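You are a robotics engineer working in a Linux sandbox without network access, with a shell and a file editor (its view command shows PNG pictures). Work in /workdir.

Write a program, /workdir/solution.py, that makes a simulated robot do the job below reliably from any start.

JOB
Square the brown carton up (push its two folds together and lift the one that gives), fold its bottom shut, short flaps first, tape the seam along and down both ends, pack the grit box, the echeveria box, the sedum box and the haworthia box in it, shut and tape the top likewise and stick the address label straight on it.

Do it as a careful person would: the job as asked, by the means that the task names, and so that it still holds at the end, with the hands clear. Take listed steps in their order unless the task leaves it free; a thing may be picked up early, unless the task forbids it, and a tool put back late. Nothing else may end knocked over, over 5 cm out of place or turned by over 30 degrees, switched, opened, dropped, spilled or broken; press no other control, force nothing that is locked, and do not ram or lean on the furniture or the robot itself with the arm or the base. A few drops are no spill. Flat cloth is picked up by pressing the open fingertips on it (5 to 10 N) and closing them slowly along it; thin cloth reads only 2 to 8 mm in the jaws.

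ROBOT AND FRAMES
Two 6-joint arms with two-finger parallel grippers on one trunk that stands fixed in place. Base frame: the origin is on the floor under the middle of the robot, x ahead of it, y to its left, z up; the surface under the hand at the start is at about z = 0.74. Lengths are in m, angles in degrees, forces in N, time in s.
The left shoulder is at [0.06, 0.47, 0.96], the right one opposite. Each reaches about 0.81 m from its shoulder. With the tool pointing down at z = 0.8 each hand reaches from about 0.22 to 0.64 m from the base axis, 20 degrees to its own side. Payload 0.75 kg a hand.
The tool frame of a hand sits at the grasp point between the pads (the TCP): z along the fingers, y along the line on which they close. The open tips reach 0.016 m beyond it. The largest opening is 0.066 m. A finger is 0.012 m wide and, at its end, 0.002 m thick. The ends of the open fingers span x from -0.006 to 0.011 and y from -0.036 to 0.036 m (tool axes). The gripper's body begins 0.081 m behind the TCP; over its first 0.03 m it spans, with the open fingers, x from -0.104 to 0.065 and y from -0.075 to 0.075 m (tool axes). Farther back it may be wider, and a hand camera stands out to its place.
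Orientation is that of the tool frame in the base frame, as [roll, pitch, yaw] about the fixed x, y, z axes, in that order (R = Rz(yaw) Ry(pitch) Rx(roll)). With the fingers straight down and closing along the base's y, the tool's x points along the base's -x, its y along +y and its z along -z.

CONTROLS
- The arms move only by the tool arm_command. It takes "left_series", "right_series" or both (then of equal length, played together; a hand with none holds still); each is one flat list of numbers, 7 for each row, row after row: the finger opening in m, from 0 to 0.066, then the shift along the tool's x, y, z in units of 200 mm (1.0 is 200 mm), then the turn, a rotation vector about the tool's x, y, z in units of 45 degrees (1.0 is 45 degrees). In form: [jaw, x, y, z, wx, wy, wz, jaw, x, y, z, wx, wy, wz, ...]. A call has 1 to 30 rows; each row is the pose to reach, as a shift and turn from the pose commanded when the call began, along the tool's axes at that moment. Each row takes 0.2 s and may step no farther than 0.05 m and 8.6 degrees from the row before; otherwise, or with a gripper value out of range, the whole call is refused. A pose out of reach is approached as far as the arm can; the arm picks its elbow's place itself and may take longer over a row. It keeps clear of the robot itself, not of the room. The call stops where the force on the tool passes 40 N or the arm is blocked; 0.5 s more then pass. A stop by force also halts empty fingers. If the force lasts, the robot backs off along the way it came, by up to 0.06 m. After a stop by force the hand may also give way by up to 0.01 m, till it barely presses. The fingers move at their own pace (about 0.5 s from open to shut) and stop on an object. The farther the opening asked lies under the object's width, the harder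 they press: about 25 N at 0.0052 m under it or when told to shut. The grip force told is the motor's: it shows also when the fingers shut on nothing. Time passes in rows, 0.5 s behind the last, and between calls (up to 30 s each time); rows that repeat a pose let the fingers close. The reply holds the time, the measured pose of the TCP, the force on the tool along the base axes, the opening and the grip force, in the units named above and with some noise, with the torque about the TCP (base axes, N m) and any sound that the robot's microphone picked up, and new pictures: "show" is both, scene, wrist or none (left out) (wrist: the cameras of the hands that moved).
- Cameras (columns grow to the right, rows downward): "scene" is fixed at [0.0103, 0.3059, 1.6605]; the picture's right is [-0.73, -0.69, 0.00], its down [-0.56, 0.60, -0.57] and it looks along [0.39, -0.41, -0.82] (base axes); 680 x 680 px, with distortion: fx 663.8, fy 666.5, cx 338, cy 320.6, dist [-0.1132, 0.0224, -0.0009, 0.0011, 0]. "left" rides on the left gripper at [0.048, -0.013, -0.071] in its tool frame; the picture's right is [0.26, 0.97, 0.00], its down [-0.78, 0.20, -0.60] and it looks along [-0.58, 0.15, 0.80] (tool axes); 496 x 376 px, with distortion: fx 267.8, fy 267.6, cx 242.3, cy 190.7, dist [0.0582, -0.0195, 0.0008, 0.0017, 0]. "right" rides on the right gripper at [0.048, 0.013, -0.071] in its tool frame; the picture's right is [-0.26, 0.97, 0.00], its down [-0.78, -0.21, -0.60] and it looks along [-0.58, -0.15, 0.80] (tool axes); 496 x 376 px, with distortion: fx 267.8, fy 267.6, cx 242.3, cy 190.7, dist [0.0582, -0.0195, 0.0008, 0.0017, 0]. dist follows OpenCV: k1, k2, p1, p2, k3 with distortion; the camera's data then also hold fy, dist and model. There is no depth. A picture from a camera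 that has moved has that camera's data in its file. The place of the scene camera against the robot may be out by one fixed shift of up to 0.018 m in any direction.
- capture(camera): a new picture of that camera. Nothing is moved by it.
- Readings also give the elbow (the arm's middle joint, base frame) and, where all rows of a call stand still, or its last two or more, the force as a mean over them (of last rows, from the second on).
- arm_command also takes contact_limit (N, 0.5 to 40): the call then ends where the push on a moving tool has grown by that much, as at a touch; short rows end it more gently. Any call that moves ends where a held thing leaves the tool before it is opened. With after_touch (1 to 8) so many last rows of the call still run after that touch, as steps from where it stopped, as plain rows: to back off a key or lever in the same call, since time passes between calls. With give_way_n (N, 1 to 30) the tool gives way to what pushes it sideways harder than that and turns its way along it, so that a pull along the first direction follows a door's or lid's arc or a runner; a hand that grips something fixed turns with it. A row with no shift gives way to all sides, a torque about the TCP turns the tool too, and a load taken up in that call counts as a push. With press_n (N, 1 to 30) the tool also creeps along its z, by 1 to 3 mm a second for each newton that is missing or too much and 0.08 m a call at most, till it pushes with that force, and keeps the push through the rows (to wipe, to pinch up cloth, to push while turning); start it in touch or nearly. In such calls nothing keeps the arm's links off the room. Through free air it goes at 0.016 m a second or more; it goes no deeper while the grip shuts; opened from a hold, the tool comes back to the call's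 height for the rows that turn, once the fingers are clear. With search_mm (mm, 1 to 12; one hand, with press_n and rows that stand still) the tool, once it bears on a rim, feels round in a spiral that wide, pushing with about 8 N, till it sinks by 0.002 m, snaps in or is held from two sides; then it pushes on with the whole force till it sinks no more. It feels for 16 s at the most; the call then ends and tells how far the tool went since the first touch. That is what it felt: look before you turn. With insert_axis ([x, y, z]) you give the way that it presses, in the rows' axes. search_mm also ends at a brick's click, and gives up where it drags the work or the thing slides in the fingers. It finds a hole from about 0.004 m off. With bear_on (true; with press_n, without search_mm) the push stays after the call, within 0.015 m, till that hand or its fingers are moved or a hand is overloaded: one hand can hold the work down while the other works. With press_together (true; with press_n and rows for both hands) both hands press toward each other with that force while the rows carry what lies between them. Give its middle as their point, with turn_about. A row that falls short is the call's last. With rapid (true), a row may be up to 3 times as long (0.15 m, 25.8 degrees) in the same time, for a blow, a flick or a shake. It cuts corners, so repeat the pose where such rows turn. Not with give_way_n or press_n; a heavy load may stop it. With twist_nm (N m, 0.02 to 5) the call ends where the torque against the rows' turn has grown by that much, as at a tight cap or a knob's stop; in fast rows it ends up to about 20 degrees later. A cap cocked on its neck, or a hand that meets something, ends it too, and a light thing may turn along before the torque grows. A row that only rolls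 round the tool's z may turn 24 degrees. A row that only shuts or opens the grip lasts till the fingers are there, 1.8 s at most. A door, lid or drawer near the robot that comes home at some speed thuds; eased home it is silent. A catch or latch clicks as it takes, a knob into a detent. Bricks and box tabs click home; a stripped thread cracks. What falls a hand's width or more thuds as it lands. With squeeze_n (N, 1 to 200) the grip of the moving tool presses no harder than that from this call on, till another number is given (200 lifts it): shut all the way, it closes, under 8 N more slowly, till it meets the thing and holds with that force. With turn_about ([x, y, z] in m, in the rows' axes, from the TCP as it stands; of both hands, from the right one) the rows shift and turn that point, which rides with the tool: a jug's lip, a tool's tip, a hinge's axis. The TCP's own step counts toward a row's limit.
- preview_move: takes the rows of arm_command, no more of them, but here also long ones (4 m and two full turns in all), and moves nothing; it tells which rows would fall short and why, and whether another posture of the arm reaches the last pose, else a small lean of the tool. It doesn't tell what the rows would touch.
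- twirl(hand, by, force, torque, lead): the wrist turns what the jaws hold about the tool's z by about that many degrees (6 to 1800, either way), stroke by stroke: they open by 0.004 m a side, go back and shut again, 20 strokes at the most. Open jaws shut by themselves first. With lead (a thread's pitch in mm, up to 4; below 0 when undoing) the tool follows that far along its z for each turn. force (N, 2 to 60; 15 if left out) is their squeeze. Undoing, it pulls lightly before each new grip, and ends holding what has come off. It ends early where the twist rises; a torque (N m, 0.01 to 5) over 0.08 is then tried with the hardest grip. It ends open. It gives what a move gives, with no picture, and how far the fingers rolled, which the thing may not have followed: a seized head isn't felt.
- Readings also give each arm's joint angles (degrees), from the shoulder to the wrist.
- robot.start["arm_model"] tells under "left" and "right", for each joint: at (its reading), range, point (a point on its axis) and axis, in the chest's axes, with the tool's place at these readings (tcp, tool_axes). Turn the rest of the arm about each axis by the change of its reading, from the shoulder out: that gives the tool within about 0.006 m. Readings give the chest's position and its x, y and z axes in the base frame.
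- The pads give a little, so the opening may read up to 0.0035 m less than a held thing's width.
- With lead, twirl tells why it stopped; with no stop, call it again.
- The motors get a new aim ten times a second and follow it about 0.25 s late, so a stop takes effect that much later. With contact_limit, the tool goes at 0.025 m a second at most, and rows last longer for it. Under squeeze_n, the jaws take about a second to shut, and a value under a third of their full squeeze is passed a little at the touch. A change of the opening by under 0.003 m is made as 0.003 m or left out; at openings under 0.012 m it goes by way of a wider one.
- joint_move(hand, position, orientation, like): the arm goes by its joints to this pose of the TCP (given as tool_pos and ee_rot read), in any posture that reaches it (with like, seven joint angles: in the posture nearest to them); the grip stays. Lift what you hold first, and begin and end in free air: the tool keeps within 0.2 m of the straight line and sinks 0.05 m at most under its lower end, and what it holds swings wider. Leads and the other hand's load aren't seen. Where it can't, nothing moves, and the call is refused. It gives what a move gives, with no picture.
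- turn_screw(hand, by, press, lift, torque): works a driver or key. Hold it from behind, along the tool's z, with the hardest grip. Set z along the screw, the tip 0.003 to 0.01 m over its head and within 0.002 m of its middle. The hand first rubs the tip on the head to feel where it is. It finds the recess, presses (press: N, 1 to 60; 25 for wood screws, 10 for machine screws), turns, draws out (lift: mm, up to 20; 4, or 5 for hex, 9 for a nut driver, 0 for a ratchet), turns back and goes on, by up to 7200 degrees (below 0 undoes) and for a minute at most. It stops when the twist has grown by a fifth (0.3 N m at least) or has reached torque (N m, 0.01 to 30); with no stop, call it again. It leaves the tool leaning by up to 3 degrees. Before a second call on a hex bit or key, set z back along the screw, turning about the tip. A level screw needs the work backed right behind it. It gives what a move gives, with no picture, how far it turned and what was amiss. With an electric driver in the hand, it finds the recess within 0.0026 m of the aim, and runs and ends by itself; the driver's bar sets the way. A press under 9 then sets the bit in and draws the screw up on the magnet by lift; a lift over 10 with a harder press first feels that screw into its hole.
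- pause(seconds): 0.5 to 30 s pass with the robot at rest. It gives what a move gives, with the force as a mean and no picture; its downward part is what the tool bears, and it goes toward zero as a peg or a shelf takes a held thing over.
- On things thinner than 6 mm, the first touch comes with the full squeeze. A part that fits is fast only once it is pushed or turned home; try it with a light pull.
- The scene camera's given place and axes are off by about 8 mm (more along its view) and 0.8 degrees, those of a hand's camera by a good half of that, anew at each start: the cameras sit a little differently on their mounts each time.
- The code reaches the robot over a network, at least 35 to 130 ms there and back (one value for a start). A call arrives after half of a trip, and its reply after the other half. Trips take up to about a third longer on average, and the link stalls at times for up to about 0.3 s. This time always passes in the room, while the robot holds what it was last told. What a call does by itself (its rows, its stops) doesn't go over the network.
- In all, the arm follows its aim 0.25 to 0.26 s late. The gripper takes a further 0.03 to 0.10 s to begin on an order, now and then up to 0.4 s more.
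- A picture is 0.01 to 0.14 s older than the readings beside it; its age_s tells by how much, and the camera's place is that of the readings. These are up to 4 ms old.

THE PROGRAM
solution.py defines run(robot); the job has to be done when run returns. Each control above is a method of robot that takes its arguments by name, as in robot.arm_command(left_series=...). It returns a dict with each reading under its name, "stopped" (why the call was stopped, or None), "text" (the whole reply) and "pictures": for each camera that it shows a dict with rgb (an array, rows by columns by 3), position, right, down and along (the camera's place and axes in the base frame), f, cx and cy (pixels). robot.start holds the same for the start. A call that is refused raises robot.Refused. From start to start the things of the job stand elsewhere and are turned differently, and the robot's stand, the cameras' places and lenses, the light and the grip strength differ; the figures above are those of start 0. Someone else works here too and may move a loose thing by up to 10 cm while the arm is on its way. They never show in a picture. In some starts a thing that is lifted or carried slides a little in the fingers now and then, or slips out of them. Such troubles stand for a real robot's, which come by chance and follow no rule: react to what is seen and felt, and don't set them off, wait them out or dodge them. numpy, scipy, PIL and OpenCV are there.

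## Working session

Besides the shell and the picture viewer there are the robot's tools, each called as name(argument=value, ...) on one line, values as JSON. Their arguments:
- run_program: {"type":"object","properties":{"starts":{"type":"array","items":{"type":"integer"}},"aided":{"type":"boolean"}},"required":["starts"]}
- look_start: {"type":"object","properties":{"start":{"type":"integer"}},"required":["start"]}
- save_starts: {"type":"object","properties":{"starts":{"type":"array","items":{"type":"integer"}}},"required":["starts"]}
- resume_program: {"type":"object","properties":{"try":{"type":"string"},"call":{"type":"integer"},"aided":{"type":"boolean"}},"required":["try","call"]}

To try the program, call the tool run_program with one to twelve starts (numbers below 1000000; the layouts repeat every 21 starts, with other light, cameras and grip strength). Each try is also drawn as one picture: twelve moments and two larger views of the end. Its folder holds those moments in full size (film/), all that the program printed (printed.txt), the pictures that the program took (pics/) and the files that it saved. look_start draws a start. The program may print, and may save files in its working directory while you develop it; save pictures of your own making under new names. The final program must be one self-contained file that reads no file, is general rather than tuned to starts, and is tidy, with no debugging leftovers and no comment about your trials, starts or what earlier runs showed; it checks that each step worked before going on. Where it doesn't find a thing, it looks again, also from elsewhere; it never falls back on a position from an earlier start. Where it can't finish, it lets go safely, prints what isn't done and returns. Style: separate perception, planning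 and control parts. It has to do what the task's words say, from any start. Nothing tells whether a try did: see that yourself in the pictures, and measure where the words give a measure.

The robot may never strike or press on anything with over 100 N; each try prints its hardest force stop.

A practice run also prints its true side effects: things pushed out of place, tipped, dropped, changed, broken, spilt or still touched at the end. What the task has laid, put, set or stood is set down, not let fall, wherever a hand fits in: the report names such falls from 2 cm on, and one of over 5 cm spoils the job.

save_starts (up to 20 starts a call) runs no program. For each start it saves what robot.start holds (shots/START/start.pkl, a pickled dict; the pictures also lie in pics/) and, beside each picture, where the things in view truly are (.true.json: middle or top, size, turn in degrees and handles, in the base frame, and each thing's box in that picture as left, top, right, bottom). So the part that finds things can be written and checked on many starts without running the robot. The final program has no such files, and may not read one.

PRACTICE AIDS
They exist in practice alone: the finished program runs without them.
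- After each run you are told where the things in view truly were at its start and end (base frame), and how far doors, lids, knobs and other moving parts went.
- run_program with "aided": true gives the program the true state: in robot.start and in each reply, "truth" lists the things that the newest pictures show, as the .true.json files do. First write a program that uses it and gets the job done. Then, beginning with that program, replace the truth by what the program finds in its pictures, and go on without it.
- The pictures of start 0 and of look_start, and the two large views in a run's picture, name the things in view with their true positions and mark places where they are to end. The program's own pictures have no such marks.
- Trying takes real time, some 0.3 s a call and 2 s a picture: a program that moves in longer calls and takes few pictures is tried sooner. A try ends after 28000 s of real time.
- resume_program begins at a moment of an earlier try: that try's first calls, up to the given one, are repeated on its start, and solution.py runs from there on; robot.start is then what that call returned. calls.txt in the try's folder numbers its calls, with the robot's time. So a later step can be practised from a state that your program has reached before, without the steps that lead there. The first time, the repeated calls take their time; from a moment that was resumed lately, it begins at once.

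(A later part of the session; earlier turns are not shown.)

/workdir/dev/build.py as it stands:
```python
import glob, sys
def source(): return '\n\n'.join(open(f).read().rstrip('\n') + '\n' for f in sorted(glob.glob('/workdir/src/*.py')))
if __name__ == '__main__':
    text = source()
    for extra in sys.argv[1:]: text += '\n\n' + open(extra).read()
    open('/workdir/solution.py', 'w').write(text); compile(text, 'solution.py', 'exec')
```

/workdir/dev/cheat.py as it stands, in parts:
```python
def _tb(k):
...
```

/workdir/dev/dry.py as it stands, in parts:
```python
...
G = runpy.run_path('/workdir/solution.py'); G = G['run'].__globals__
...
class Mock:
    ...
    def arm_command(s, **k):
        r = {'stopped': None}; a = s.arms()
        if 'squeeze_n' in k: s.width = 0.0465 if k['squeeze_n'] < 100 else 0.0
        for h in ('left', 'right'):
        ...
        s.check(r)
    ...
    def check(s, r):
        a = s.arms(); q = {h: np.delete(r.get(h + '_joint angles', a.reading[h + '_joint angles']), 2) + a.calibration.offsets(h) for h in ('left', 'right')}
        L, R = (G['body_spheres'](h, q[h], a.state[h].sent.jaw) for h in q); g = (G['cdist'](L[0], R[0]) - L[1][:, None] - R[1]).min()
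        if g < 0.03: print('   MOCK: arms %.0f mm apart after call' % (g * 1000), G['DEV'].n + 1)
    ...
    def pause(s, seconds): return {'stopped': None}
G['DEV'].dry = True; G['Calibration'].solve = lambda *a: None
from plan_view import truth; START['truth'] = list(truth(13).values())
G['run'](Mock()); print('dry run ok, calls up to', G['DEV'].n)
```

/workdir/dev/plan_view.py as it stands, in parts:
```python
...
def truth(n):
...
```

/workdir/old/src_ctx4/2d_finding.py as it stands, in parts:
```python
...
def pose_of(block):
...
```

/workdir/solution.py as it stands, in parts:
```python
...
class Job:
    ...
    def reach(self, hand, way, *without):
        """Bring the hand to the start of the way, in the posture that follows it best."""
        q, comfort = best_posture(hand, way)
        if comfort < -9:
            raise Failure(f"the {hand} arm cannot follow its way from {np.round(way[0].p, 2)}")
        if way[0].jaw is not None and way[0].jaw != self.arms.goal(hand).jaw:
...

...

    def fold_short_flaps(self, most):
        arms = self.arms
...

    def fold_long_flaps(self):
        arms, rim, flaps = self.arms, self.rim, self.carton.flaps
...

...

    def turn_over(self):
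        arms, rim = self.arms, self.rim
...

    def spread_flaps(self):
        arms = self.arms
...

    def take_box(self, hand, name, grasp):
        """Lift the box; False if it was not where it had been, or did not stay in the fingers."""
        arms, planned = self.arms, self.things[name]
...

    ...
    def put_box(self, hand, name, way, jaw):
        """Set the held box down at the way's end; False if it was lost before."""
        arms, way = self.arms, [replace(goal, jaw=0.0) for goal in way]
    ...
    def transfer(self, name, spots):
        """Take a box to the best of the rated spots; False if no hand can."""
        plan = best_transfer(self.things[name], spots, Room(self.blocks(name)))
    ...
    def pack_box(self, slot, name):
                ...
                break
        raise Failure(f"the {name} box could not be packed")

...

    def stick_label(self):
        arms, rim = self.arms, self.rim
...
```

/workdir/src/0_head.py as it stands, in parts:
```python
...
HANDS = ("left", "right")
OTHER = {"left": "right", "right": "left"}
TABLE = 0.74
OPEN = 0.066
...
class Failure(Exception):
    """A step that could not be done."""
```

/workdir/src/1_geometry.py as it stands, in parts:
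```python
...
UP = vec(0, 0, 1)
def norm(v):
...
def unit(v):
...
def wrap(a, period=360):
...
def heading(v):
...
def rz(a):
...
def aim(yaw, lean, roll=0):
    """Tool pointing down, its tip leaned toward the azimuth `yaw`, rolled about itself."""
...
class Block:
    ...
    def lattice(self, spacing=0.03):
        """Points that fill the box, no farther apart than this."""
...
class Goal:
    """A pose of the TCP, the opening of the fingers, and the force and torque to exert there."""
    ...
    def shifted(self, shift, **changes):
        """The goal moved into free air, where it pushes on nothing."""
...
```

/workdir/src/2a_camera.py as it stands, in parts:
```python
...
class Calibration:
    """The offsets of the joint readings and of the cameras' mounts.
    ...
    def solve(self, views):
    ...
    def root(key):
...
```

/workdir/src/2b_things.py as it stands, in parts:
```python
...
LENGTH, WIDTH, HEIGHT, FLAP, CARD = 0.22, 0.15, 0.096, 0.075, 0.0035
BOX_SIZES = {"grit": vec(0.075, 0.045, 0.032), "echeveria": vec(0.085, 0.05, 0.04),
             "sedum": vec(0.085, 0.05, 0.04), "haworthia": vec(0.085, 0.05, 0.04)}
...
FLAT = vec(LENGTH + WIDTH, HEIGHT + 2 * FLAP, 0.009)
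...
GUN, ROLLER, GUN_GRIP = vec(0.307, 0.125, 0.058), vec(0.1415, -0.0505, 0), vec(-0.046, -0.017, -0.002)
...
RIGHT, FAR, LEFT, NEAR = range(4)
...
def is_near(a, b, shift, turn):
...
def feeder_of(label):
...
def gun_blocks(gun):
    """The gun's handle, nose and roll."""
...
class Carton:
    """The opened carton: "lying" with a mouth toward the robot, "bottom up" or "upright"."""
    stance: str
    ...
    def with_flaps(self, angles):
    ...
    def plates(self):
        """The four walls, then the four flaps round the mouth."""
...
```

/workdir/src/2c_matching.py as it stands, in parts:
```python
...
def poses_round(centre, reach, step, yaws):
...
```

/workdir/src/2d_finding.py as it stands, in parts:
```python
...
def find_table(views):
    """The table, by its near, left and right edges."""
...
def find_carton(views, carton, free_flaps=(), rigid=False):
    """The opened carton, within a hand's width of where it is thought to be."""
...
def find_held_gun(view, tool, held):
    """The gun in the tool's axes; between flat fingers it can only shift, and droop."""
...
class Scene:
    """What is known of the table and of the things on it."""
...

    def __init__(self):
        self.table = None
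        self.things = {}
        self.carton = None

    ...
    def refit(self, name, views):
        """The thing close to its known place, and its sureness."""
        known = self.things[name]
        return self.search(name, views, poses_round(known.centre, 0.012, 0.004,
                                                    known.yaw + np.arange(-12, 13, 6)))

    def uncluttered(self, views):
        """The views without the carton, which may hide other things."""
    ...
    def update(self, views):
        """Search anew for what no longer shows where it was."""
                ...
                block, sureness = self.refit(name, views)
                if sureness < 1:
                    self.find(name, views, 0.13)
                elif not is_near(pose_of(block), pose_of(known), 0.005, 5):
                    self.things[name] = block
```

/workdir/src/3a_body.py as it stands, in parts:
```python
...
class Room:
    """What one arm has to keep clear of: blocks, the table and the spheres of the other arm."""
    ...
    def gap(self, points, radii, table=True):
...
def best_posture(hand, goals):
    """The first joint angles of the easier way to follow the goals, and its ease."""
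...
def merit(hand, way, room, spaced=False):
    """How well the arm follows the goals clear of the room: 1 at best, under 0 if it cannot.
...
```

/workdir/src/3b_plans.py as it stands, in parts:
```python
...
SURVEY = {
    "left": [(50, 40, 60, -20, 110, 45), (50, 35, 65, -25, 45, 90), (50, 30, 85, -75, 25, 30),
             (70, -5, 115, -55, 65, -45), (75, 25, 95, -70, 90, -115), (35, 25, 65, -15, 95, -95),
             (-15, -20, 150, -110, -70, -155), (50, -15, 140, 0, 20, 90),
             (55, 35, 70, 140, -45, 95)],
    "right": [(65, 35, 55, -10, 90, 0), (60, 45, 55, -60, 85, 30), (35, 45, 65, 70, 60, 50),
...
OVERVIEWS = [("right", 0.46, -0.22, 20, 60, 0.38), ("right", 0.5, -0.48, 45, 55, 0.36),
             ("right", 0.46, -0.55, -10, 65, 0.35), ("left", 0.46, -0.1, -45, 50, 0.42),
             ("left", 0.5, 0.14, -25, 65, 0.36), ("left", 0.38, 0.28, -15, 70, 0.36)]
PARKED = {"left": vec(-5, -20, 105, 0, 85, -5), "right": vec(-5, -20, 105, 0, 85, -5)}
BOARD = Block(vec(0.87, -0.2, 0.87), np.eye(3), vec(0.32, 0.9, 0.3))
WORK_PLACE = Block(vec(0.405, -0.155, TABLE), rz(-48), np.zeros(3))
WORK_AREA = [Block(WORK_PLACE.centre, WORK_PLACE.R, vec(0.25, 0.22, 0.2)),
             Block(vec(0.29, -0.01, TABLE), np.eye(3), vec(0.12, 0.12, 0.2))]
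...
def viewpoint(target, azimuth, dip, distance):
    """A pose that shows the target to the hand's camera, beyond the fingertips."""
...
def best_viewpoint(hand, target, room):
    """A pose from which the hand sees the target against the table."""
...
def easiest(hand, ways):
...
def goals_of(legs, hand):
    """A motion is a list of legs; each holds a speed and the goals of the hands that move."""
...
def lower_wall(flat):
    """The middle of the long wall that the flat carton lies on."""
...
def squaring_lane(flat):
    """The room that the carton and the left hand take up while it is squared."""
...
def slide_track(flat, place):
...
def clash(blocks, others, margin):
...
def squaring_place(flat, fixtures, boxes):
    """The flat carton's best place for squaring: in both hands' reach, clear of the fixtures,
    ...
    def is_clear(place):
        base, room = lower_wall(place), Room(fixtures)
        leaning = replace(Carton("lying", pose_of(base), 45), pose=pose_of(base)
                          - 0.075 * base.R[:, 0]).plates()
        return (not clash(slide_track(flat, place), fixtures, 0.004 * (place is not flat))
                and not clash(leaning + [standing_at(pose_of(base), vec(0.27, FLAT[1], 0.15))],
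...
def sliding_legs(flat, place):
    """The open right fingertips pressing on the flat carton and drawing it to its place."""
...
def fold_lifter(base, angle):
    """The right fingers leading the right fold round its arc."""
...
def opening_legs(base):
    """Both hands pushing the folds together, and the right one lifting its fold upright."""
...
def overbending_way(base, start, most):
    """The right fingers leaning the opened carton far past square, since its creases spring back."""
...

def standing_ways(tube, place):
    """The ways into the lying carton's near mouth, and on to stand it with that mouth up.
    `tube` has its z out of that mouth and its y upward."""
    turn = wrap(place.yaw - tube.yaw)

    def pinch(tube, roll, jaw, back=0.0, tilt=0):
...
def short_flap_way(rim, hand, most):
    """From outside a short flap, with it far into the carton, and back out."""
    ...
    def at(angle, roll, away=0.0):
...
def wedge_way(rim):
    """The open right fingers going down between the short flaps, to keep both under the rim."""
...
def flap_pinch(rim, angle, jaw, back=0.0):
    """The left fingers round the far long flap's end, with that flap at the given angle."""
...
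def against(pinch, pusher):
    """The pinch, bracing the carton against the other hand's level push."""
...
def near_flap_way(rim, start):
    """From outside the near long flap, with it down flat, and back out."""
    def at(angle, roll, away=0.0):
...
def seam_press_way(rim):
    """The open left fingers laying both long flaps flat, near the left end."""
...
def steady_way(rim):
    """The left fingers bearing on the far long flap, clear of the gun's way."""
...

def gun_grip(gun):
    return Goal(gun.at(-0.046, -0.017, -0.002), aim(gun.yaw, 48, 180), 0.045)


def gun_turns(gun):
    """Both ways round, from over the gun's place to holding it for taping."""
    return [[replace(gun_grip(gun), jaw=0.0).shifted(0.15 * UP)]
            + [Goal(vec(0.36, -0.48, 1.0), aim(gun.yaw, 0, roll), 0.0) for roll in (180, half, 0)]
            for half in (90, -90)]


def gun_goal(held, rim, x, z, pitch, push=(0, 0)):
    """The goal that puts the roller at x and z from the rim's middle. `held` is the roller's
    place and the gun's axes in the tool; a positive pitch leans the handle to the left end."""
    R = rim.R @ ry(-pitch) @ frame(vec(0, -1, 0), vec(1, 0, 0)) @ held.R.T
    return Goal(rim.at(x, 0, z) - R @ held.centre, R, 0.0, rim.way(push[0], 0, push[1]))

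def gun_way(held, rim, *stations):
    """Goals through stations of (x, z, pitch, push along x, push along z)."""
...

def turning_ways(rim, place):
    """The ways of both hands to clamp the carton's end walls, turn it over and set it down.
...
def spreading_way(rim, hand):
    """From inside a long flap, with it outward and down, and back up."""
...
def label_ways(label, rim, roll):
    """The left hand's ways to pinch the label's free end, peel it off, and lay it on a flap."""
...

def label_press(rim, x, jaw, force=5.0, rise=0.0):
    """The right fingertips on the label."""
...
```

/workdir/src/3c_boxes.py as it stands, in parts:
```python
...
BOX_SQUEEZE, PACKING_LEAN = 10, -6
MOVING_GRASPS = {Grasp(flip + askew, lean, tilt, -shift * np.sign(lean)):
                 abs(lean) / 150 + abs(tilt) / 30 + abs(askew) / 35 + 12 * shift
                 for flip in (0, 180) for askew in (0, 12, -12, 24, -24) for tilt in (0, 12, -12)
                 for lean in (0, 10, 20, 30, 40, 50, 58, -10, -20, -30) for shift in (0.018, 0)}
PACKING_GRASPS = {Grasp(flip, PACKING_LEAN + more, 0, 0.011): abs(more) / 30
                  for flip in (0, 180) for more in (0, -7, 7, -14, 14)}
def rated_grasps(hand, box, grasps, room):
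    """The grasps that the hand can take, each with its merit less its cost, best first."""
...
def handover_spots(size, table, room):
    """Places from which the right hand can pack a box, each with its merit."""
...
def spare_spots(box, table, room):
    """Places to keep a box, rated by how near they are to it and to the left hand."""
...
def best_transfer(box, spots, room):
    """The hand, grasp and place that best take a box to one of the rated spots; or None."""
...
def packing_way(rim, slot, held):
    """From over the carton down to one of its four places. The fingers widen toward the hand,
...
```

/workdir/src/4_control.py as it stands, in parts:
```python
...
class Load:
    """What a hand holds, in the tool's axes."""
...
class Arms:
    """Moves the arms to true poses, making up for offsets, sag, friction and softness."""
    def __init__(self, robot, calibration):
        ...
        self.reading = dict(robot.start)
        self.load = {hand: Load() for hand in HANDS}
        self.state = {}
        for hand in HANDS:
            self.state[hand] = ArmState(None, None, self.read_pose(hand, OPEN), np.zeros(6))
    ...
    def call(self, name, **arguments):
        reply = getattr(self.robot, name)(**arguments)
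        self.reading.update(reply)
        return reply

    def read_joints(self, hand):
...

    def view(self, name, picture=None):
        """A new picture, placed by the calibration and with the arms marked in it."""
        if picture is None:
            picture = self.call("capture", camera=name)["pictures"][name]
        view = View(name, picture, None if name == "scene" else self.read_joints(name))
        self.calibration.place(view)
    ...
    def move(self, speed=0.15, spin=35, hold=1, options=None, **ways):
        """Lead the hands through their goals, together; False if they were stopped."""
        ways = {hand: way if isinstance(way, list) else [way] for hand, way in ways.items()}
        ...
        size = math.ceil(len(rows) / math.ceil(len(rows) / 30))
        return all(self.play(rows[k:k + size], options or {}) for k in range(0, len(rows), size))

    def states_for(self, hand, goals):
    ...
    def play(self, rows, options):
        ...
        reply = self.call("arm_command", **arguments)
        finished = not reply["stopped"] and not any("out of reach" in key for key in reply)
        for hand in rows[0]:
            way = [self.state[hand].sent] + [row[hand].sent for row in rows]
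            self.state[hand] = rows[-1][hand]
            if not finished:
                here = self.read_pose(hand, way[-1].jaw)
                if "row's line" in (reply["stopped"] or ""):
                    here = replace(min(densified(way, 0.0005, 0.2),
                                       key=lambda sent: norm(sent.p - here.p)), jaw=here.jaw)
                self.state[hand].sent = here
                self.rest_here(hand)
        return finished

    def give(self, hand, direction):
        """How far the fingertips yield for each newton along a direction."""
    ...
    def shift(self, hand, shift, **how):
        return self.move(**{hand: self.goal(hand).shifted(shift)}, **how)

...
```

```bash
cd /workdir; python3 - <<'E'
p='src/3b_plans.py'; s=open(p).read()
s=s.replace('''        leaning = replace(Carton("lying", pose_of(base), 45), pose=pose_of(base)
                          - 0.075 * base.R[:, 0]).plates()
''','''        leaning = Carton("lying", pose_of(base) - 0.075 * base.R[:, 0], 45).plates()
''')
s=s.replace('''def standing_ways(tube, place):
    """The ways into the lying carton's near mouth, and on to stand it with that mouth up.
    `tube` has its z out of that mouth and its y upward."""
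    turn = wrap(place.yaw - tube.yaw)
''','''def standing_ways(rim, place):
    """The ways into the lying carton's near mouth, and on to stand it with that mouth up."""
    tube = Block(rim.at(0, 0, -HEIGHT / 2), rim.R, vec(LENGTH + 0.005, WIDTH + 0.006, FLAT[1]))
    turn = wrap(place.yaw - tube.yaw)
''')
s=s.replace('''def gun_grip(gun):
    return Goal(gun.at(-0.046, -0.017, -0.002), aim(gun.yaw, 48, 180), 0.045)
''','''def gun_grip(gun):
    return Goal(gun.at(*GUN_GRIP), aim(gun.yaw, 48, 180), 0.045)


def gripped_gun():
    """The gun in the tool's axes, as that grip should leave it."""
    R = aim(0, 49.5, 180).T
    return Block(R @ vec(0.046, 0.015, 0), R, GUN)


def carrying(held, place):
    """The goal that puts a thing, given in the tool's axes, at its place."""
    R = place.R @ held.R.T
    return Goal(place.centre - R @ held.centre, R, 0.0)
''')
s=s.replace('''    """The goal that puts the roller at x and z from the rim's middle. `held` is the roller's
    place and the gun's axes in the tool; a positive pitch leans the handle to the left end."""''','''    """The goal that puts the held gun's roller at x and z from the rim's middle.
    A positive pitch leans the handle to the left end."""''')
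s=s.replace("return Goal(rim.at(x, 0, z) - R @ held.centre, R,","return Goal(rim.at(x, 0, z) - R @ held.at(*ROLLER), R,")
s=s.replace('''def turning_ways(rim, place):''','''WALL, TOP = 0.1255, 0.0145
TAPING = {
    "bring": [(0.2, 0.03, 0), (0.16, -0.05, -45)],
    "start": [(0.16, -0.05, -45), (WALL, -0.05, -45), (WALL, -0.05, -45, -7), (WALL, -0.04, -45, -7, 3),
              (WALL, 0.03, -20, -7, 2), (0.105, 0.036, -5, 0, 1), (0.09, 0.036, 10), (0.09, TOP, 15),
              (0.09, TOP, 15, 0, -7), (0.085, TOP, 15, -3, -7), (0.02, TOP, 5, -3, -7),
              (0.02, TOP, 5, 0, -7)],
    "finish": [(0.02, TOP, 5, -3, -7), (-0.095, TOP, 45, -3, -7), (-0.138, TOP, 56, -3, -6),
               (-0.138, -0.002, 58), (-WALL, -0.002, 58, 9), (-WALL, -0.01, 58, 9, -3),
               (-WALL, -0.046, 58, 9, -3), (-WALL, -0.046, 58, 9)],
    "cut": [(-WALL, -0.046, 58, 9), (-WALL, -0.044, 42, 6), (-WALL - 0.003, -0.042, 32, 6)],
    "leave": [(-WALL - 0.003, -0.042, 32, 6), (-0.155, -0.04, 30), (-0.165, 0.05, 30), (-0.15, 0.11, 30),
              (-0.05, 0.09, 10), (0.2, 0.06, 0)]}


def turning_ways(rim, place):''')
s=s.replace('''def label_press(''','''def label_press(''')
open(p,'w').write(s)

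p='src/4_control.py'; s=open(p).read()
s=s.replace('''        self.load = {hand: Load() for hand in HANDS}
''','''        self.load = {hand: Load() for hand in HANDS}
        self.settled = True
''')
s=s.replace('''        self.reading.update(reply)
''','''        self.reading.update(reply)
        self.settled = name in ("pause", "capture")
''')
s=s.replace('''    def view(self, name, picture=None):
        """A new picture, placed by the calibration and with the arms marked in it."""
        if picture is None:
            picture = self.call("capture", camera=name)["pictures"][name]
''','''    def view(self, name):
        """A new picture, placed by the calibration and with the arms marked in it."""
        if not self.settled:
            self.pause(0.5)
        picture = self.call("capture", camera=name)["pictures"][name]
''')
s=s.replace('''together; False if they were stopped."""''','''together."""''')
s=s.replace('''        return all(self.play(rows[k:k + size], options or {}) for k in range(0, len(rows), size))
''','''        for k in range(0, len(rows), size):
            self.play(rows[k:k + size], options or {})
''')
old=s[s.index('        finished = not reply'):s.index('    def give')]
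s=s.replace(old,'''        finished = not reply["stopped"] and not any("out of reach" in key for key in reply)
        for hand, state in rows[-1].items():
            self.state[hand] = state
            if not finished:
                state.sent = self.read_pose(hand, state.sent.jaw)
                self.rest_here(hand)
        if not finished:
            raise Failure(f"a move was stopped: {reply['stopped'] or 'out of reach'}")

    def perform(self, legs):
        for leg in legs:
            self.move(**leg)

''')
s=s.replace("        return self.move(**{hand: self.goal(hand).shifted(shift)}, **how)","        self.move(**{hand: self.goal(hand).shifted(shift)}, **how)")
open(p,'w').write(s)

p='src/2d_finding.py'; s=open(p).read()
s=s.replace('''    def __init__(self):
        self.table = None
        self.things = {}
''','''    def __init__(self):
        self.table = None
        self.things = {}
''')
s=s.replace('''                if sureness < 1:
                    self.find(name, views, 0.13)
''','''                if sureness < 1.1:
                    self.find(name, views, 0.13)
''')
s=s.replace('''        known = self.things[name]
        return self.search(name, views, poses_round(known.centre, 0.012, 0.004,
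                                                    known.yaw + np.arange(-12, 13, 6)))
''','''        known = self.things[name]
        return self.search(name, views, poses_round(known.centre, 0.012, 0.004,
                                                    known.yaw + np.arange(-12, 13, 6)))
''')
open(p,'w').write(s)
E
cat > src/5_job.py <<'E'
# ----------------------------------------------------------------------------
# The job
# ----------------------------------------------------------------------------

class Worker:
    """Moving about, looking, and keeping track of the things."""

    def __init__(self, robot):
        self.arms = Arms(robot, Calibration())
        self.scene = Scene()

    @property
    def things(self):
        return self.scene.things

    @property
    def carton(self):
        return self.scene.carton

    @property
    def rim(self):
        return self.scene.carton.rim

    def set_flaps(self, angles):
        self.scene.carton = self.carton.with_flaps(angles)

    def blocks(self, *without):
        unknown = [] if self.scene.table else [Block(vec(0.5, 0, 0.78), np.eye(3), vec(0.6, 1.6, 0.08))]
        return [BOARD] + unknown + self.scene.blocks(*without)

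    def reach(self, hand, way, *without):
        """Bring the hand to the start of the way, in the posture that follows it best."""
        q, comfort = best_posture(hand, way)
        if comfort < -9:
            raise Failure(f"the {hand} arm cannot follow its way from {np.round(way[0].p, 2)}")
        if way[0].jaw != self.arms.goal(hand).jaw:
            self.arms.grip(hand, way[0].jaw, rows=1)
        other = self.arms.spheres(OTHER[hand])
        if Room([], other).gap(*self.arms.spheres(hand, q), table=False) < 0.01:
            self.park(OTHER[hand])
        self.arms.travel(hand, q, self.blocks(*without))

    def park(self, *hands):
        for hand in hands or HANDS:
            if np.abs(self.arms.state[hand].q - PARKED[hand]).max() > 5:
                self.arms.travel(hand, PARKED[hand], self.blocks())

    def look_at(self, target, hands=HANDS):
        """Views of a place from the hands and from the scene camera."""
        for hand in hands:
            self.reach(hand, [best_viewpoint(hand, target, Room(self.blocks()))])
        return [self.arms.view(name) for name in (*hands, "scene")]

    def overview(self, turn=0):
        """Views of the whole table."""
        views = []
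        for hand, x, y, azimuth, dip, distance in OVERVIEWS:
            self.park(OTHER[hand])
            goal = viewpoint(vec(x, y, TABLE), azimuth + turn, dip, distance)
            if merit(hand, [goal], Room(self.blocks())) > 0:
                self.reach(hand, [goal])
                views.append(self.arms.view(hand))
        self.park()
        return views + [self.arms.view("scene")]

    def survey(self):
        """Calibrate the arms and the cameras, and find everything."""
        arms, scene = self.arms, self.scene
        self.park()
        views = [arms.view("scene")]
        for hand in HANDS:
            for q in SURVEY[hand]:
                arms.travel(hand, vec(*q), self.blocks())
                views.append(arms.view(hand))
            self.park(hand)
        arms.calibration.solve(views)
        for hand in HANDS:
            arms.rest_here(hand)
        views += self.overview()
        scene.table = find_table(views)
        for name in ("flat", "gun", "label", *reversed(BOX_SIZES)):
            if not scene.find(name, views):
                self.search(name)

    def search(self, name):
        """Look for a thing round its last place, and then all over the table."""
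        if name in self.things:
            views = self.look_at(self.things[name].centre)
            if self.scene.find(name, self.scene.uncluttered(views), 0.13):
                return
        for turn in (0, 25, -25):
            if self.scene.find(name, self.scene.uncluttered(self.overview(turn))):
                return
        raise Failure(f"the {name} cannot be found")

    def see_carton(self, *free_flaps):
        for hands in (HANDS, HANDS[::-1]):
            views = self.look_at(vec(*self.carton.pose[:2], TABLE + 0.1), hands)
            carton, sureness = find_carton(views, self.carton, free_flaps)
            if sureness > 1:
                self.scene.carton = carton
                self.scene.update(views)
                return views
        raise Failure("the carton cannot be found")

    def approach(self, hand, name, way):
        """Bring the hand to the way's start and look at the thing from there.
        False if the thing is no longer where the way was planned for."""
        self.reach(hand, way)
        planned, views = self.things[name], self.scene.uncluttered([self.arms.view(hand)])
        seen, sureness = self.scene.refit(name, views)
        if sureness > 1 and is_near(pose_of(seen), pose_of(planned), 0.012, 10):
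            self.things[name] = seen
            return True
        self.search(name)
        if not is_near(pose_of(self.things[name]), pose_of(planned), 0.008, 6):
            return False
        self.reach(hand, way)
        return True

    def holds(self, hand, width):
        return width - 0.006 < self.arms.opening(hand) < OPEN - 0.004

    def let_go(self, hand, *way, jaw=OPEN):
        self.arms.grip(hand, jaw)
        self.arms.load[hand] = Load()
        self.arms.move(**{hand: [replace(goal, jaw=jaw) for goal in way]}, speed=0.1)


class BoxSteps(Worker):
    """Putting boxes aside and packing them."""

    def boxes(self):
        return [name for name in BOX_SIZES if name in self.things]

    def take_box(self, hand, name, grasp):
        """Lift the box; False if it was not where it had been, or did not stay in the fingers."""
        arms = self.arms
        self.park(OTHER[hand])
        if not self.approach(hand, name, grasp.way(self.things[name])):
            return False
        box = self.things[name]
        way = grasp.way(box)
        arms.move(**{hand: way}, speed=0.08)
        if arms.grip(hand, 0.0, BOX_SQUEEZE, 6) > box.size[1] - 0.008:
            held = grasp.held(box.size)
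            arms.load[hand] = Load(1.2, held.centre, outline=held.lattice())
            arms.move(**{hand: replace(way[0], jaw=0.0)}, speed=0.08)
            if self.holds(hand, box.size[1]):
                return True
        self.let_go(hand, way[0])
        self.search(name)
        return False

    def put_box(self, hand, name, way, jaw):
        """Set the held box down at the way's end; False if it was lost before."""
        arms, way = self.arms, [replace(goal, jaw=0.0) for goal in way]
        self.reach(hand, way, name)
        arms.move(**{hand: way[:-1]}, speed=0.1)
        arms.move(**{hand: way[-1].shifted(-0.002 * UP)}, speed=0.05)
        held = self.holds(hand, self.things[name].size[1])
        self.let_go(hand, *way[-2::-1], jaw=jaw)
        if not held:
            self.search(name)
        return held

    def transfer(self, name, spots, obstacles):
        """Take a box to the best of the rated spots; False if no hand can."""
        plan = best_transfer(self.things[name], spots, Room(obstacles))
        if plan is not None:
            hand, grasp, place = plan
            if (self.take_box(hand, name, grasp)
                    and self.put_box(hand, name, grasp.settled().way(place), OPEN)):
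                self.things[name] = place
        return plan is not None

    def put_one_aside(self, area):
        """Take one box out of the area, or from where the carton will bar it; False if none is there."""
        later = Carton("upright", pose_of(WORK_PLACE), 0, (0, -30, 0, -40)).plates()
        for name in self.boxes():
            box, others = self.things[name], self.blocks(name, "flat")
            if (clash(area, [box], 0.005)
                    or not any(rated_grasps(hand, box, MOVING_GRASPS, Room(others + later))
                               for hand in HANDS)):
                spots = spare_spots(box, self.scene.table, Room(others + area + later))
                if self.transfer(name, spots, self.blocks(name)):
                    return True
        return False

    def pack_box(self, slot, name):
        for _ in range(6):
            box, others = self.things[name], self.blocks(name)
            grasps = rated_grasps("right", box, PACKING_GRASPS, Room(others))
            if grasps:
                grasp = grasps[0][1]
                way = packing_way(self.rim, slot, grasp.held(box.size))
                if (self.take_box("right", name, grasp)
                        and self.put_box("right", name, way, box.size[1] + 0.008)):
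                    del self.things[name]
                    return
            elif not (self.transfer(name, handover_spots(box.size, self.scene.table, Room(others)), others)
                      or self.transfer(name, spare_spots(box, self.scene.table, Room(others)), others)):
                break
        raise Failure(f"the {name} box could not be packed")

    def pack(self):
        for slot, name in enumerate(BOX_SIZES):
            if name in self.things:
                self.pack_box(slot, name)


class CartonSteps(BoxSteps):
    """Squaring, folding and turning the carton."""

    def begin(self, **ways):
        """Bring the hands to the starts of their ways, and see that the carton has stayed."""
        for hand, way in ways.items():
            self.reach(hand, way)
        seen, sureness = find_carton([self.arms.view(name) for name in (*ways, "scene")],
                                     self.carton, rigid=True)
        if sureness > 1 and not is_near(seen.pose, self.carton.pose, 0.02, 8):
            raise Failure("the carton has moved")

    def place_flat(self):
        """Clear the table's middle and draw the flat carton there."""
        for _ in range(12):
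            flat = self.things["flat"]
            place = squaring_place(flat, gun_blocks(self.things["gun"]) + [feeder_of(self.things["label"])],
                                   [self.things[name] for name in self.boxes()])
            if place is None:
                break
            if self.put_one_aside([squaring_lane(place), *slide_track(flat, place), *WORK_AREA]):
                continue
            if place is flat:
                return
            legs = sliding_legs(flat, place)
            self.park("left")
            self.reach("right", goals_of(legs, "right"))
            if self.flat_has_stayed():
                self.arms.perform(legs)
                self.things["flat"] = place
            self.search("flat")
        raise Failure("there is no room to square the carton")

    def flat_has_stayed(self):
        seen, sureness = self.scene.refit("flat", [self.arms.view(name) for name in (*HANDS, "scene")])
        return sureness < 1 or is_near(pose_of(seen), pose_of(self.things["flat"]), 0.012, 5)

    def open_flat(self):
        arms = self.arms
        self.place_flat()
        base = lower_wall(self.things["flat"])
        legs = opening_legs(base)
        over = overbending_way(base, 100, 140)
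        self.reach("left", goals_of(legs, "left"))
        self.reach("right", goals_of(legs, "right") + over)
        if not self.flat_has_stayed():
            self.search("flat")
            raise Failure("the flat carton has moved")
        arms.perform(legs)
        del self.things["flat"]
        self.scene.carton = Carton("lying", pose_of(base))
        self.park("left")
        self.overbend(base, over)

    def overbend(self, base, way):
        arms = self.arms
        arms.move(right=way, speed=0.03)
        arms.pause(12)
        off = fold_lifter(base, 85).shifted(0.01 * UP)
        arms.move(right=way[-2::-1] + [off, off.shifted(base.way(0.04, 0, 0.05))], speed=0.04)
        self.see_carton()

    def square(self):
        if self.carton is None:
            self.open_flat()

    def stand(self):
        arms = self.arms
        enter, carry, leave = standing_ways(self.rim, WORK_PLACE)
        self.park("left")
        self.begin(right=enter + carry + leave)
        arms.move(right=enter[1:], speed=0.08)
        arms.grip("right", 0.0)
        arms.move(right=carry[:-1], speed=0.08, spin=25)
        arms.move(right=carry[-1], speed=0.03)
        arms.grip("right", 0.03)
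        arms.move(right=leave, speed=0.1)
        self.scene.carton = Carton("bottom up", pose_of(WORK_PLACE), self.carton.skew)
        self.see_carton()

    def fold_short_flaps(self):
        arms, upright = self.arms, self.carton.stance == "upright"
        ways = {hand: short_flap_way(self.rim, hand, 126 if upright else 135) for hand in HANDS}
        self.begin(**ways)
        arms.move(**{hand: ways[hand][1] for hand in HANDS})
        arms.move(**{hand: ways[hand][2:-3] for hand in HANDS}, speed=0.06)
        arms.pause(10)
        arms.move(**{hand: ways[hand][-3:] for hand in HANDS}, speed=0.06)
        self.set_flaps({RIGHT: 75, LEFT: 75})
        self.see_carton(*((FAR, NEAR) if upright else ()))

    def fold_long_flaps(self):
        """Ends with the left hand holding both flaps down."""
        arms, rim, flaps = self.arms, self.rim, self.carton.flaps
        wedge, near = wedge_way(rim), near_flap_way(rim, flaps[NEAR])
        enter = [flap_pinch(rim, flaps[FAR], 0.05, back) for back in (0.07, 0)]
        fold = [flap_pinch(rim, angle, 0.0) for angle in np.linspace(flaps[FAR], 39, 5)]
        further = [flap_pinch(rim, angle, 0.0) for angle in (52, 65)]
        self.begin(left=enter + fold + further, right=wedge)
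        arms.move(left=enter, speed=0.06)
        arms.move(right=wedge, speed=0.06)
        arms.grip("left", 0.0)
        arms.move(left=fold, speed=0.04, spin=20)
        arms.move(right=wedge[::-1], speed=0.08)
        arms.move(left=further, speed=0.04, spin=20)
        self.set_flaps({FAR: 65})
        arms.travel("right", best_posture("right", near)[0], self.blocks())
        arms.move(right=near[1])
        arms.move(right=near[2:-1], left=[against(further[-1], goal) for goal in near[2:-1]], speed=0.05)
        arms.move(left=flap_pinch(rim, 42, 0.0), spin=20)
        arms.grip("left", 0.02)
        arms.move(left=flap_pinch(rim, 42, 0.02, 0.07), speed=0.06)
        self.set_flaps({FAR: 40, NEAR: 90})
        press = seam_press_way(rim)
        arms.grip("left", OPEN, rows=1)
        arms.travel("left", best_posture("left", press + steady_way(rim))[0], self.blocks())
        arms.move(left=press, speed=0.08)
        arms.move(right=near[-1])
        self.set_flaps(dict.fromkeys(range(4), 90))

    def turn_over(self):
        ways = turning_ways(self.rim, WORK_PLACE)
        self.begin(**{hand: [goal for way in ways.values() for goal in way[hand]] for hand in HANDS})
        for name, way in ways.items():
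            self.arms.move(**way, speed=0.025 if name in ("clamp", "down") else 0.07, spin=30)
        self.scene.carton = Carton("upright", pose_of(WORK_PLACE))
        self.see_carton()

    def spread_flaps(self):
        arms = self.arms
        ways = {hand: spreading_way(self.rim, hand) for hand in HANDS}
        self.begin(**ways)
        arms.move(**{hand: ways[hand][1] for hand in HANDS}, speed=0.08)
        arms.lead(6, **{hand: ways[hand][2:-2] for hand in HANDS})
        arms.pause(5)
        arms.move(**{hand: ways[hand][-2:] for hand in HANDS}, speed=0.06)
        self.set_flaps({FAR: -25, NEAR: -40})
        self.see_carton(FAR, NEAR)


class SealingSteps(CartonSteps):
    """Taping and labelling."""

    def take_gun(self):
        arms = self.arms
        for _ in range(3):
            grip = gun_grip(self.things["gun"])
            if self.approach("right", "gun", [grip.shifted(0.09 * UP), grip, grip.shifted(0.15 * UP)]):
                break
        gun = self.gun_place = self.things.pop("gun")
        grip = gun_grip(gun)
        arms.move(right=[grip.shifted(0.06 * UP), grip], speed=0.08)
        arms.grip("right", 0.0, rows=5)
        self.hold_gun(gripped_gun())
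        arms.move(right=grip.shifted(0.06 * UP, jaw=0.0), speed=0.03)
        arms.move(right=arms.easiest("right", gun_turns(gun)), speed=0.1)
        self.see_held_gun()

    def hold_gun(self, held):
        self.held_gun = held
        self.arms.load["right"] = Load(3.8, held.at(0.03, 0, 0), held.at(*ROLLER))

    def see_held_gun(self):
        if not self.holds("right", 0.022):
            raise Failure("the tape gun has left the hand")
        held, sureness = find_held_gun(self.arms.view("right"), self.arms.pose("right"), self.held_gun)
        if sureness > 1:
            self.hold_gun(held)

    def roll(self, stretch, speed=0.04):
        self.arms.move(right=gun_way(self.held_gun, self.rim, *TAPING[stretch]), speed=speed, spin=20)

    def put_gun_back(self):
        arms, gun = self.arms, self.gun_place
        self.see_held_gun()
        down = carrying(self.held_gun, gun)
        arms.move(right=arms.easiest("right", [way[::-1] + [down.shifted(0.02 * UP)]
                                               for way in gun_turns(gun)]), speed=0.12)
        arms.move(right=down, speed=0.02)
        self.let_go("right", down.shifted(0.09 * UP), jaw=0.045)
        self.things["gun"] = gun

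    def tape(self):
        """Begins with the left hand holding the flaps down."""
        arms, pressed = self.arms, seam_press_way(self.rim)[-1]
        views = self.look_at(self.rim.at(0, 0, -0.03), ["right"]) + [arms.view("left")]
        carton, sureness = find_carton(views, self.carton, rigid=True)
        if sureness > 1:
            self.scene.carton = carton
        steady = steady_way(self.rim)
        self.take_gun()
        self.roll("bring", 0.12)
        self.roll("start")
        arms.move(left=[pressed.shifted(0.02 * UP), pressed.shifted(self.rim.way(-0.02, 0.06, 0.03), jaw=0.0)]
                  + steady, speed=0.08)
        self.roll("finish")
        self.roll("cut")
        self.roll("leave", 0.1)
        arms.move(left=steady[::-1], speed=0.08)
        self.put_gun_back()
        self.see_carton(FAR, NEAR)

    def stick_label(self):
        arms, rim = self.arms, self.rim
        room = Room(self.blocks("label", "feeder", "carton"))
        ways = max((label_ways(self.things["label"], rim, roll) for roll in (-90, 90)),
                   key=lambda ways: merit("left", sum(ways.values(), []), room))
        self.park("right")
        self.reach("left", sum(ways.values(), []))
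        arms.move(left=ways["enter"], speed=0.06)
        arms.grip("left", 0.0, rows=5)
        arms.move(left=ways["peel"], speed=0.04)
        arms.move(left=ways["bring"], speed=0.08)
        arms.move(left=ways["lay"], speed=0.03)
        self.reach("right", [label_press(rim, 0.03, 0.03, rise=0.06), label_press(rim, -0.04, 0.03)])
        arms.move(right=[label_press(rim, 0.03, 0.03, rise=0.01), label_press(rim, 0.03, 0.03)], speed=0.05)
        arms.move(left=ways["leave"], speed=0.03)
        arms.move(right=[label_press(rim, x, 0.03, rise=rise) for x, rise in
                         ((0.03, 0.012), (0, 0.012), (0, 0), (0, 0.012), (-0.038, 0.012), (-0.038, 0),
                          (-0.038, 0.06))], speed=0.05)
        self.see_carton()


STEPS = ["survey", "square", "stand", "fold_short_flaps", "fold_long_flaps", "tape", "turn_over",
         "spread_flaps", "pack", "see_carton", "fold_short_flaps", "fold_long_flaps", "tape", "stick_label", "park"]


def run(robot):
    job = SealingSteps(robot)
    for step in STEPS:
        getattr(job, step)()
E
cat > dev/harness.py <<'E'
import pickle as _pk, types as _ty, time as _time, sys as _sys, traceback as _tb
np.set_printoptions(precision=4, suppress=True, linewidth=170)
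_G = globals()
class _P(_pk.Pickler):
    def persistent_id(s, o):
        if o is DEV.robot: return 'robot'
        if isinstance(o, type) and _G.get(o.__name__) is o and o.__module__ == Goal.__module__: return 'cls:' + o.__name__
class _U(_pk.Unpickler):
    def persistent_load(s, k): return DEV.robot if k == 'robot' else _G[k[4:]]
DEV = _ty.SimpleNamespace(robot=None, n=0, truth={}, root=None, mem={}, views=[], stage='', dry=False, watch=True, depth=0, file=None)
def log(*a):
    if DEV.dry: return
    if DEV.file is None: DEV.file = open('log.txt', 'w', buffering=1)
    print(DEV.n, *a, file=DEV.file)
def dev_save():
    if DEV.dry: return
    with open('st.pkl', 'ab') as f:
        import io; b = io.BytesIO(); _P(b).dump((DEV.root, DEV.truth, DEV.mem)); _pk.dump((DEV.n, b.getvalue()), f)
def dev_load(robot, run, n):
    import glob, io
    DEV.robot = robot; DEV.n = n
    with open(glob.glob('/workdir/runs/%s*/st.pkl' % run)[0], 'rb') as f:
        while True:
            k, b = _pk.load(f)
            if k == n: break
    DEV.root, DEV.truth, DEV.mem = _U(io.BytesIO(b)).load()
    return DEV.root
def dev_new(robot):
    DEV.robot = robot; dev_note(robot.start); j = DEV.root = JOB(robot)
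    for k in ('pictures', 'truth'): j.arms.reading.pop(k, None)
    return j
def dev_note(r):
    for t in r.get('truth') or []:
        k = t['name'].replace('brown carton ', ''); old = DEV.truth.get(k)
        if old and 'centre' in t and 'now' not in t and 'centre' in old and norm(vec(*t['centre']) - old['centre']) > 0.012 and DEV.root is not None:
            d = min(norm(DEV.root.arms.pose(h).p - old['centre']) for h in HANDS)
            if k != 'red tape gun' or 'gun' in DEV.root.things: log('   MOVED', k, old['centre'], old.get('yaw'), '->', t['centre'], t.get('yaw'), 'tilt', t.get('tilt'), 'since', old['n'], 'hand %.2f' % d)
        DEV.truth[k] = dict(t, n=DEV.n)
_call, _view, _move, _lead = Arms.call, Arms.view, Arms.move, Arms.lead
def _dev_call(self, name, **kw):
    if DEV.root is not None: dev_save()
    try: r = _call(self, name, **kw)
    except Exception as e: log('   REFUSED', name, str(e)[:200]); raise
    DEV.n += 1; dev_note(r); self.reading.pop('pictures', None); self.reading.pop('truth', None); DEV.last = r
    odd = {k: x for k, x in r.items() if k not in ('text', 'truth', 'pictures', 'time', 'taken') and x is not None and not k.startswith(('left_', 'right_', 'chest', 'left joints', 'right joints', 'stops so', 'stopped in'))}
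    if odd: log('   ODD', name, str(odd)[:200])
    return r
def _dev_view(self, name, tag='', quick=False):
    settled = self.settled
    if quick: self.settled = True
    v = _view(self, name); picture = DEV.last['pictures'][name]
    if quick: self.settled = settled
    DEV.views.append(dict(n=DEV.n, stage=DEV.stage, tag=tag or _sys._getframe(1).f_code.co_name, quick=quick, name=name, told=v.told, K=v.K, dist=picture['dist'], read={h: self.read_joints(h) for h in HANDS}, jaw={h: self.opening(h) for h in HANDS}, truth=dict(DEV.truth), sum=int(np.asarray(picture['rgb']).astype(np.int64).sum())))
    return v
def tube():
    t = DEV.truth; L, R_ = vec(*t['left wall']['centre']), vec(*t['right wall']['centre'])
    X = unit(R_ - L); Z = -vec(*t['left wall']['axis']); Z = unit(Z - X * (Z @ X))
    return (L + R_) / 2, np.column_stack([X, np.cross(Z, X), Z])
def flaps(which=''):
    return ' '.join('%s=%d%s' % (''.join(w[0] for w in k.split()), round(t['now']), '' if DEV.n - t.get('n', 0) < 4 else '?') for k, t in sorted(DEV.truth.items()) if 'now' in t and (which in k or k == 'left wall'))
def mm(v): return '[%s]' % ' '.join('%d' % round(1000 * x) for x in v)
def true_text():
    try: c, K = tube()
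    except KeyError: return ''
    j = DEV.root; top = j.carton is not None and j.carton.stance == 'upright'
    return '| %s %.0f Z%s %s' % (mm(c), heading(K[:, 0]), '[%.1f %.1f %.1f]' % tuple(K[:, 2]), flaps('top' if top else 'bottom'))
def true_gun(a):
    g = DEV.truth['red tape gun']; P = a.pose('right'); c, h = ((vec(*x) - P.p) @ P.R for x in (g['centre'], g['handles'][0]))
    u = unit(c - h); z = unit(np.cross(u, vec(0, -1, 0))); T = np.column_stack([u, np.cross(z, u), z]) @ rz(-10.3)
    return Block(c, T, GUN), DEV.n - g['n'] < 2
def tell(a, tag, hands):
    if DEV.dry: return
    if DEV.watch: a.view('scene', tag, True)
    log(tag, *['%s e%s F%s w%.0f' % (h[0].upper(), mm(a.pose(h).p - a.goal(h).p), mm(a.force(h) / 1000), 1000 * a.opening(h)) for h in hands], true_text())
def _wrap(f):
    def g(self, *a, **k):
        fr = _sys._getframe(1); small = fr.f_code.co_name == 'grip' and fr.f_back.f_code.co_name == 'reach'
        while fr.f_code.co_name in ('grip', 'shift', 'perform'): fr = fr.f_back
        DEV.depth += 1
        try: return f(self, *a, **k)
        finally:
            DEV.depth -= 1
            if not DEV.depth and not small: tell(self, fr.f_code.co_name, [h for h in HANDS if h in k])
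    return g
Arms.call, Arms.view, Arms.move, Arms.lead = _dev_call, _dev_view, _wrap(_move), _wrap(_lead)
def _spy(name, text):
    f = _G[name]
    def g(*a, **k):
        t = _time.time(); r = f(*a, **k)
        if not DEV.dry: log('  ', name, text(r, *a), '%.1fs' % (_time.time() - t))
        return r
    _G[name] = g
def _pose(p): return '%s %.1f' % (mm(p[:2]), p[2])
_spy('find_carton', lambda r, *a: '%s skew %.0f flaps %s sure %.2f %s' % (_pose(r[0].pose), r[0].skew, np.round(r[0].flaps), r[1], true_text()))
def _gun_text(r, *a):
    s = 'roller %s was %s sure %.2f' % (mm(r[0].at(*ROLLER)), mm(a[2].at(*ROLLER)), r[1])
    if 'red tape gun' in DEV.truth: b, fresh = true_gun(DEV.root.arms); s += ' true %s %s' % (mm(b.at(*ROLLER)), fresh)
    return s
_spy('find_held_gun', _gun_text)
_spy('best_transfer', lambda r, *a: r and '%s %s to %s' % (r[0], r[1], _pose(pose_of(r[2]))))
_spy('squaring_place', lambda r, *a: r and '%s -> %s' % (_pose(pose_of(lower_wall(a[0]))), _pose(pose_of(lower_wall(r)))))
TRUE = dict({k: k + ' box' for k in BOX_SIZES}, gun='red tape gun', label='address label')
_search = Scene.search
def _dev_search(self, name, views, poses):
    b, s = _search(self, name, views, poses); t = DEV.truth.get(TRUE.get(name))
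    e = 'err %s %.0f' % (mm(b.centre[:2] - t['centre'][:2]), wrap(b.yaw - t['yaw'], 180)) if t else ''
    log('   see', name, _sys._getframe(1).f_code.co_name, _sys._getframe(2).f_code.co_name, len(views), _pose(pose_of(b)), 'sure %.2f' % s, e)
    return b, s
Scene.search = _dev_search
def stage(j, name, *args):
    DEV.stage = name; log('==', name, 't=%.0f' % j.arms.reading['time']); return getattr(j, name)(*args)
def run(robot):
    t = _time.time()
    try: trial(robot)
    except Exception as e:
        if DEV.dry: raise
        log(_tb.format_exc()); print('FAILED in', DEV.stage, repr(e)[:150])
    finally:
        if DEV.root is not None:
            dev_save(); print('end at call', DEV.n, 'real %.0f s' % (_time.time() - t))
            if not DEV.dry: _pk.dump((DEV.root.arms.calibration.x, DEV.views), open('views.pkl', 'wb'))
JOB = SealingSteps
E
cat > dev/st.py <<'E'
"""offline: load a saved state.  from st import *; j = load('036', 124)"""
import sys, pickle, types; sys.path.insert(0, '/workdir/dev')
import build as _b
exec(compile(_b.source() + open('/workdir/dev/harness.py').read(), 'all_src', 'exec'))
DEV.dry = True
def load(run, n): return dev_load(types.SimpleNamespace(), run, n)
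E
python3 - <<'E'
p='/workdir/dev/dry.py'; s=open(p).read()
s=s[:s.index("G['DEV'].dry = True")]
s=s.replace("s.width = 0.0465 if k['squeeze_n'] < 100 else 0.0","s.width = 0.0465 if k['squeeze_n'] < 100 else 0.021")
s=s.replace("a.state[h].sent.jaw) for h in q)","a.state[h].sent.jaw) for h in q)")
s+='''G['DEV'].dry = True; G['Calibration'].solve = lambda *a: None
Block, vec = G['Block'], G['vec']
TH = {k: Block(*b) for k, b in pickle.load(open('/workdir/tmp/gauged.pkl', 'rb'))[int(sys.argv[1]) if sys.argv[1:] else 13].items()}
G['find_table'] = lambda v: Block(vec(0.6, -0.2, 0.24), np.eye(3), vec(0.7, 1.3, 1))
def find(s, name, views, reach=None): s.things.setdefault(name, TH[name]); return True
G['Scene'].find = find; G['Scene'].refit = lambda s, name, views: (s.things[name], 2); G['Scene'].update = lambda *a: None
G['find_carton'] = lambda v, c, *a, **k: (c, 2); G['find_held_gun'] = lambda v, t, h: (h, 2)
exec(open('/workdir/dev/dry_more.py').read())
G['run'](Mock()); print('dry run ok, calls up to', G['DEV'].n)
'''
open(p,'w').write(s)
E
echo > dev/dry_more.py; git -C /workdir status >/dev/null 2>&1; mv dev/cheat.py old/cheat_ctx5.py
cat > go <<'E'
#!/bin/sh
cd /workdir && python3 dev/build.py dev/harness.py tmp/e.py && python3 dev/dry.py $1 2>&1 | tail -${2:-8}
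E
cat > tmp/e.py <<'E'
def trial(robot):
    j = dev_new(robot)
    for s in STEPS: stage(j, s)
E
time ./go
```

```text
    DEV.stage = name; log('==', name, 't=%.0f' % j.arms.reading['time']); return getattr(j, name)(*args)
                                                                                 ~~~~~~~~~~~~~~~~^^^^^^^
  File "/workdir/solution.py", line 2002, in pack
    self.pack_box(slot, name)
    ~~~~~~~~~~~~~^^^^^^^^^^^^
  File "/workdir/solution.py", line 1997, in pack_box
    raise Failure(f"the {name} box could not be packed")
<run_path>.Failure: the grit box could not be packed
real	0m10.986s
user	0m10.708s
sys	0m0.359s
```

```bash
cd /workdir; cat > tmp/b.py <<'E'
from st import *
TH = {k: Block(*b) for k, b in pickle.load(open('/workdir/tmp/gauged.pkl', 'rb'))[13].items()}
print({k:pose_of(b).round(3) for k,b in TH.items()})
S=Scene(); S.things=TH; S.table=Block(vec(0.6, -0.2, 0.24), np.eye(3), vec(0.7, 1.3, 1))
later = Carton("upright", pose_of(WORK_PLACE), 0, (0, -30, 0, -40)).plates()
box=TH['grit']
for bl in (S.blocks('grit'),S.blocks('grit','flat')+later,S.blocks('grit','flat','sedum')+later,[]):
    print([(h,rated_grasps(h,box,MOVING_GRASPS,Room([BOARD]+bl))[:2]) for h in HANDS])
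E
./py tmp/b.py; cat > tmp/e.py <<'E'
def trial(robot):
    j = dev_new(robot)
    if DEV.dry:
        f = best_transfer
        def bt(*a): r = f(*a); print('transfer', pose_of(a[0]), len(a[1]), r and (r[0], r[1], pose_of(r[2]))); return r
        _G['best_transfer'] = bt
    for s in STEPS: stage(j, s)
E
./go 13 40 | grep -v '^  '
```

```text
{'grit': array([  0.616,  -0.052, 150.616]), 'echeveria': array([ 0.283,  0.18 , 99.616]), 'sedum': array([  0.471,   0.037, 114.616]), 'haworthia': array([   0.43 ,    0.207, -160.384]), 'gun': array([ 0.467, -0.56 ,  9.616]), 'feeder': array([  0.613,   0.065, -90.384]), 'label': array([  0.58 ,   0.065, -90.384]), 'flat': array([  0.43 ,  -0.234, -90.384])}
[('left', []), ('right', [(-1.3730046549659256, Grasp(turn=24, lean=-30, tilt=-12, offset=np.float64(0.018))), (-1.377104853624494, Grasp(turn=204, lean=40, tilt=12, offset=np.float64(-0.018)))])]
[('left', []), ('right', [])]
[('left', []), ('right', [])]
[('left', []), ('right', [(-1.3102424539202182, Grasp(turn=204, lean=40, tilt=12, offset=np.int64(0))), (-1.3602587574662517, Grasp(turn=204, lean=40, tilt=12, offset=np.float64(-0.018)))])]
transfer [  0.6162  -0.0521 150.6162] 676 None
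transfer [  0.4708   0.0369 114.6162] 651 ('left', Grasp(turn=180, lean=20, tilt=0, offset=np.float64(-0.018)), array([  0.35,   0.29, 105.  ]))
transfer [  0.6162  -0.0521 150.6162] 470 None
transfer [  0.6162  -0.0521 150.6162] 470 None
transfer [  0.6162  -0.0521 150.6162] 188 None
transfer [  0.6162  -0.0521 150.6162] 685 None
end at call 396 real 10 s
Traceback (most recent call last):
<run_path>.Failure: the grit box could not be packed
```

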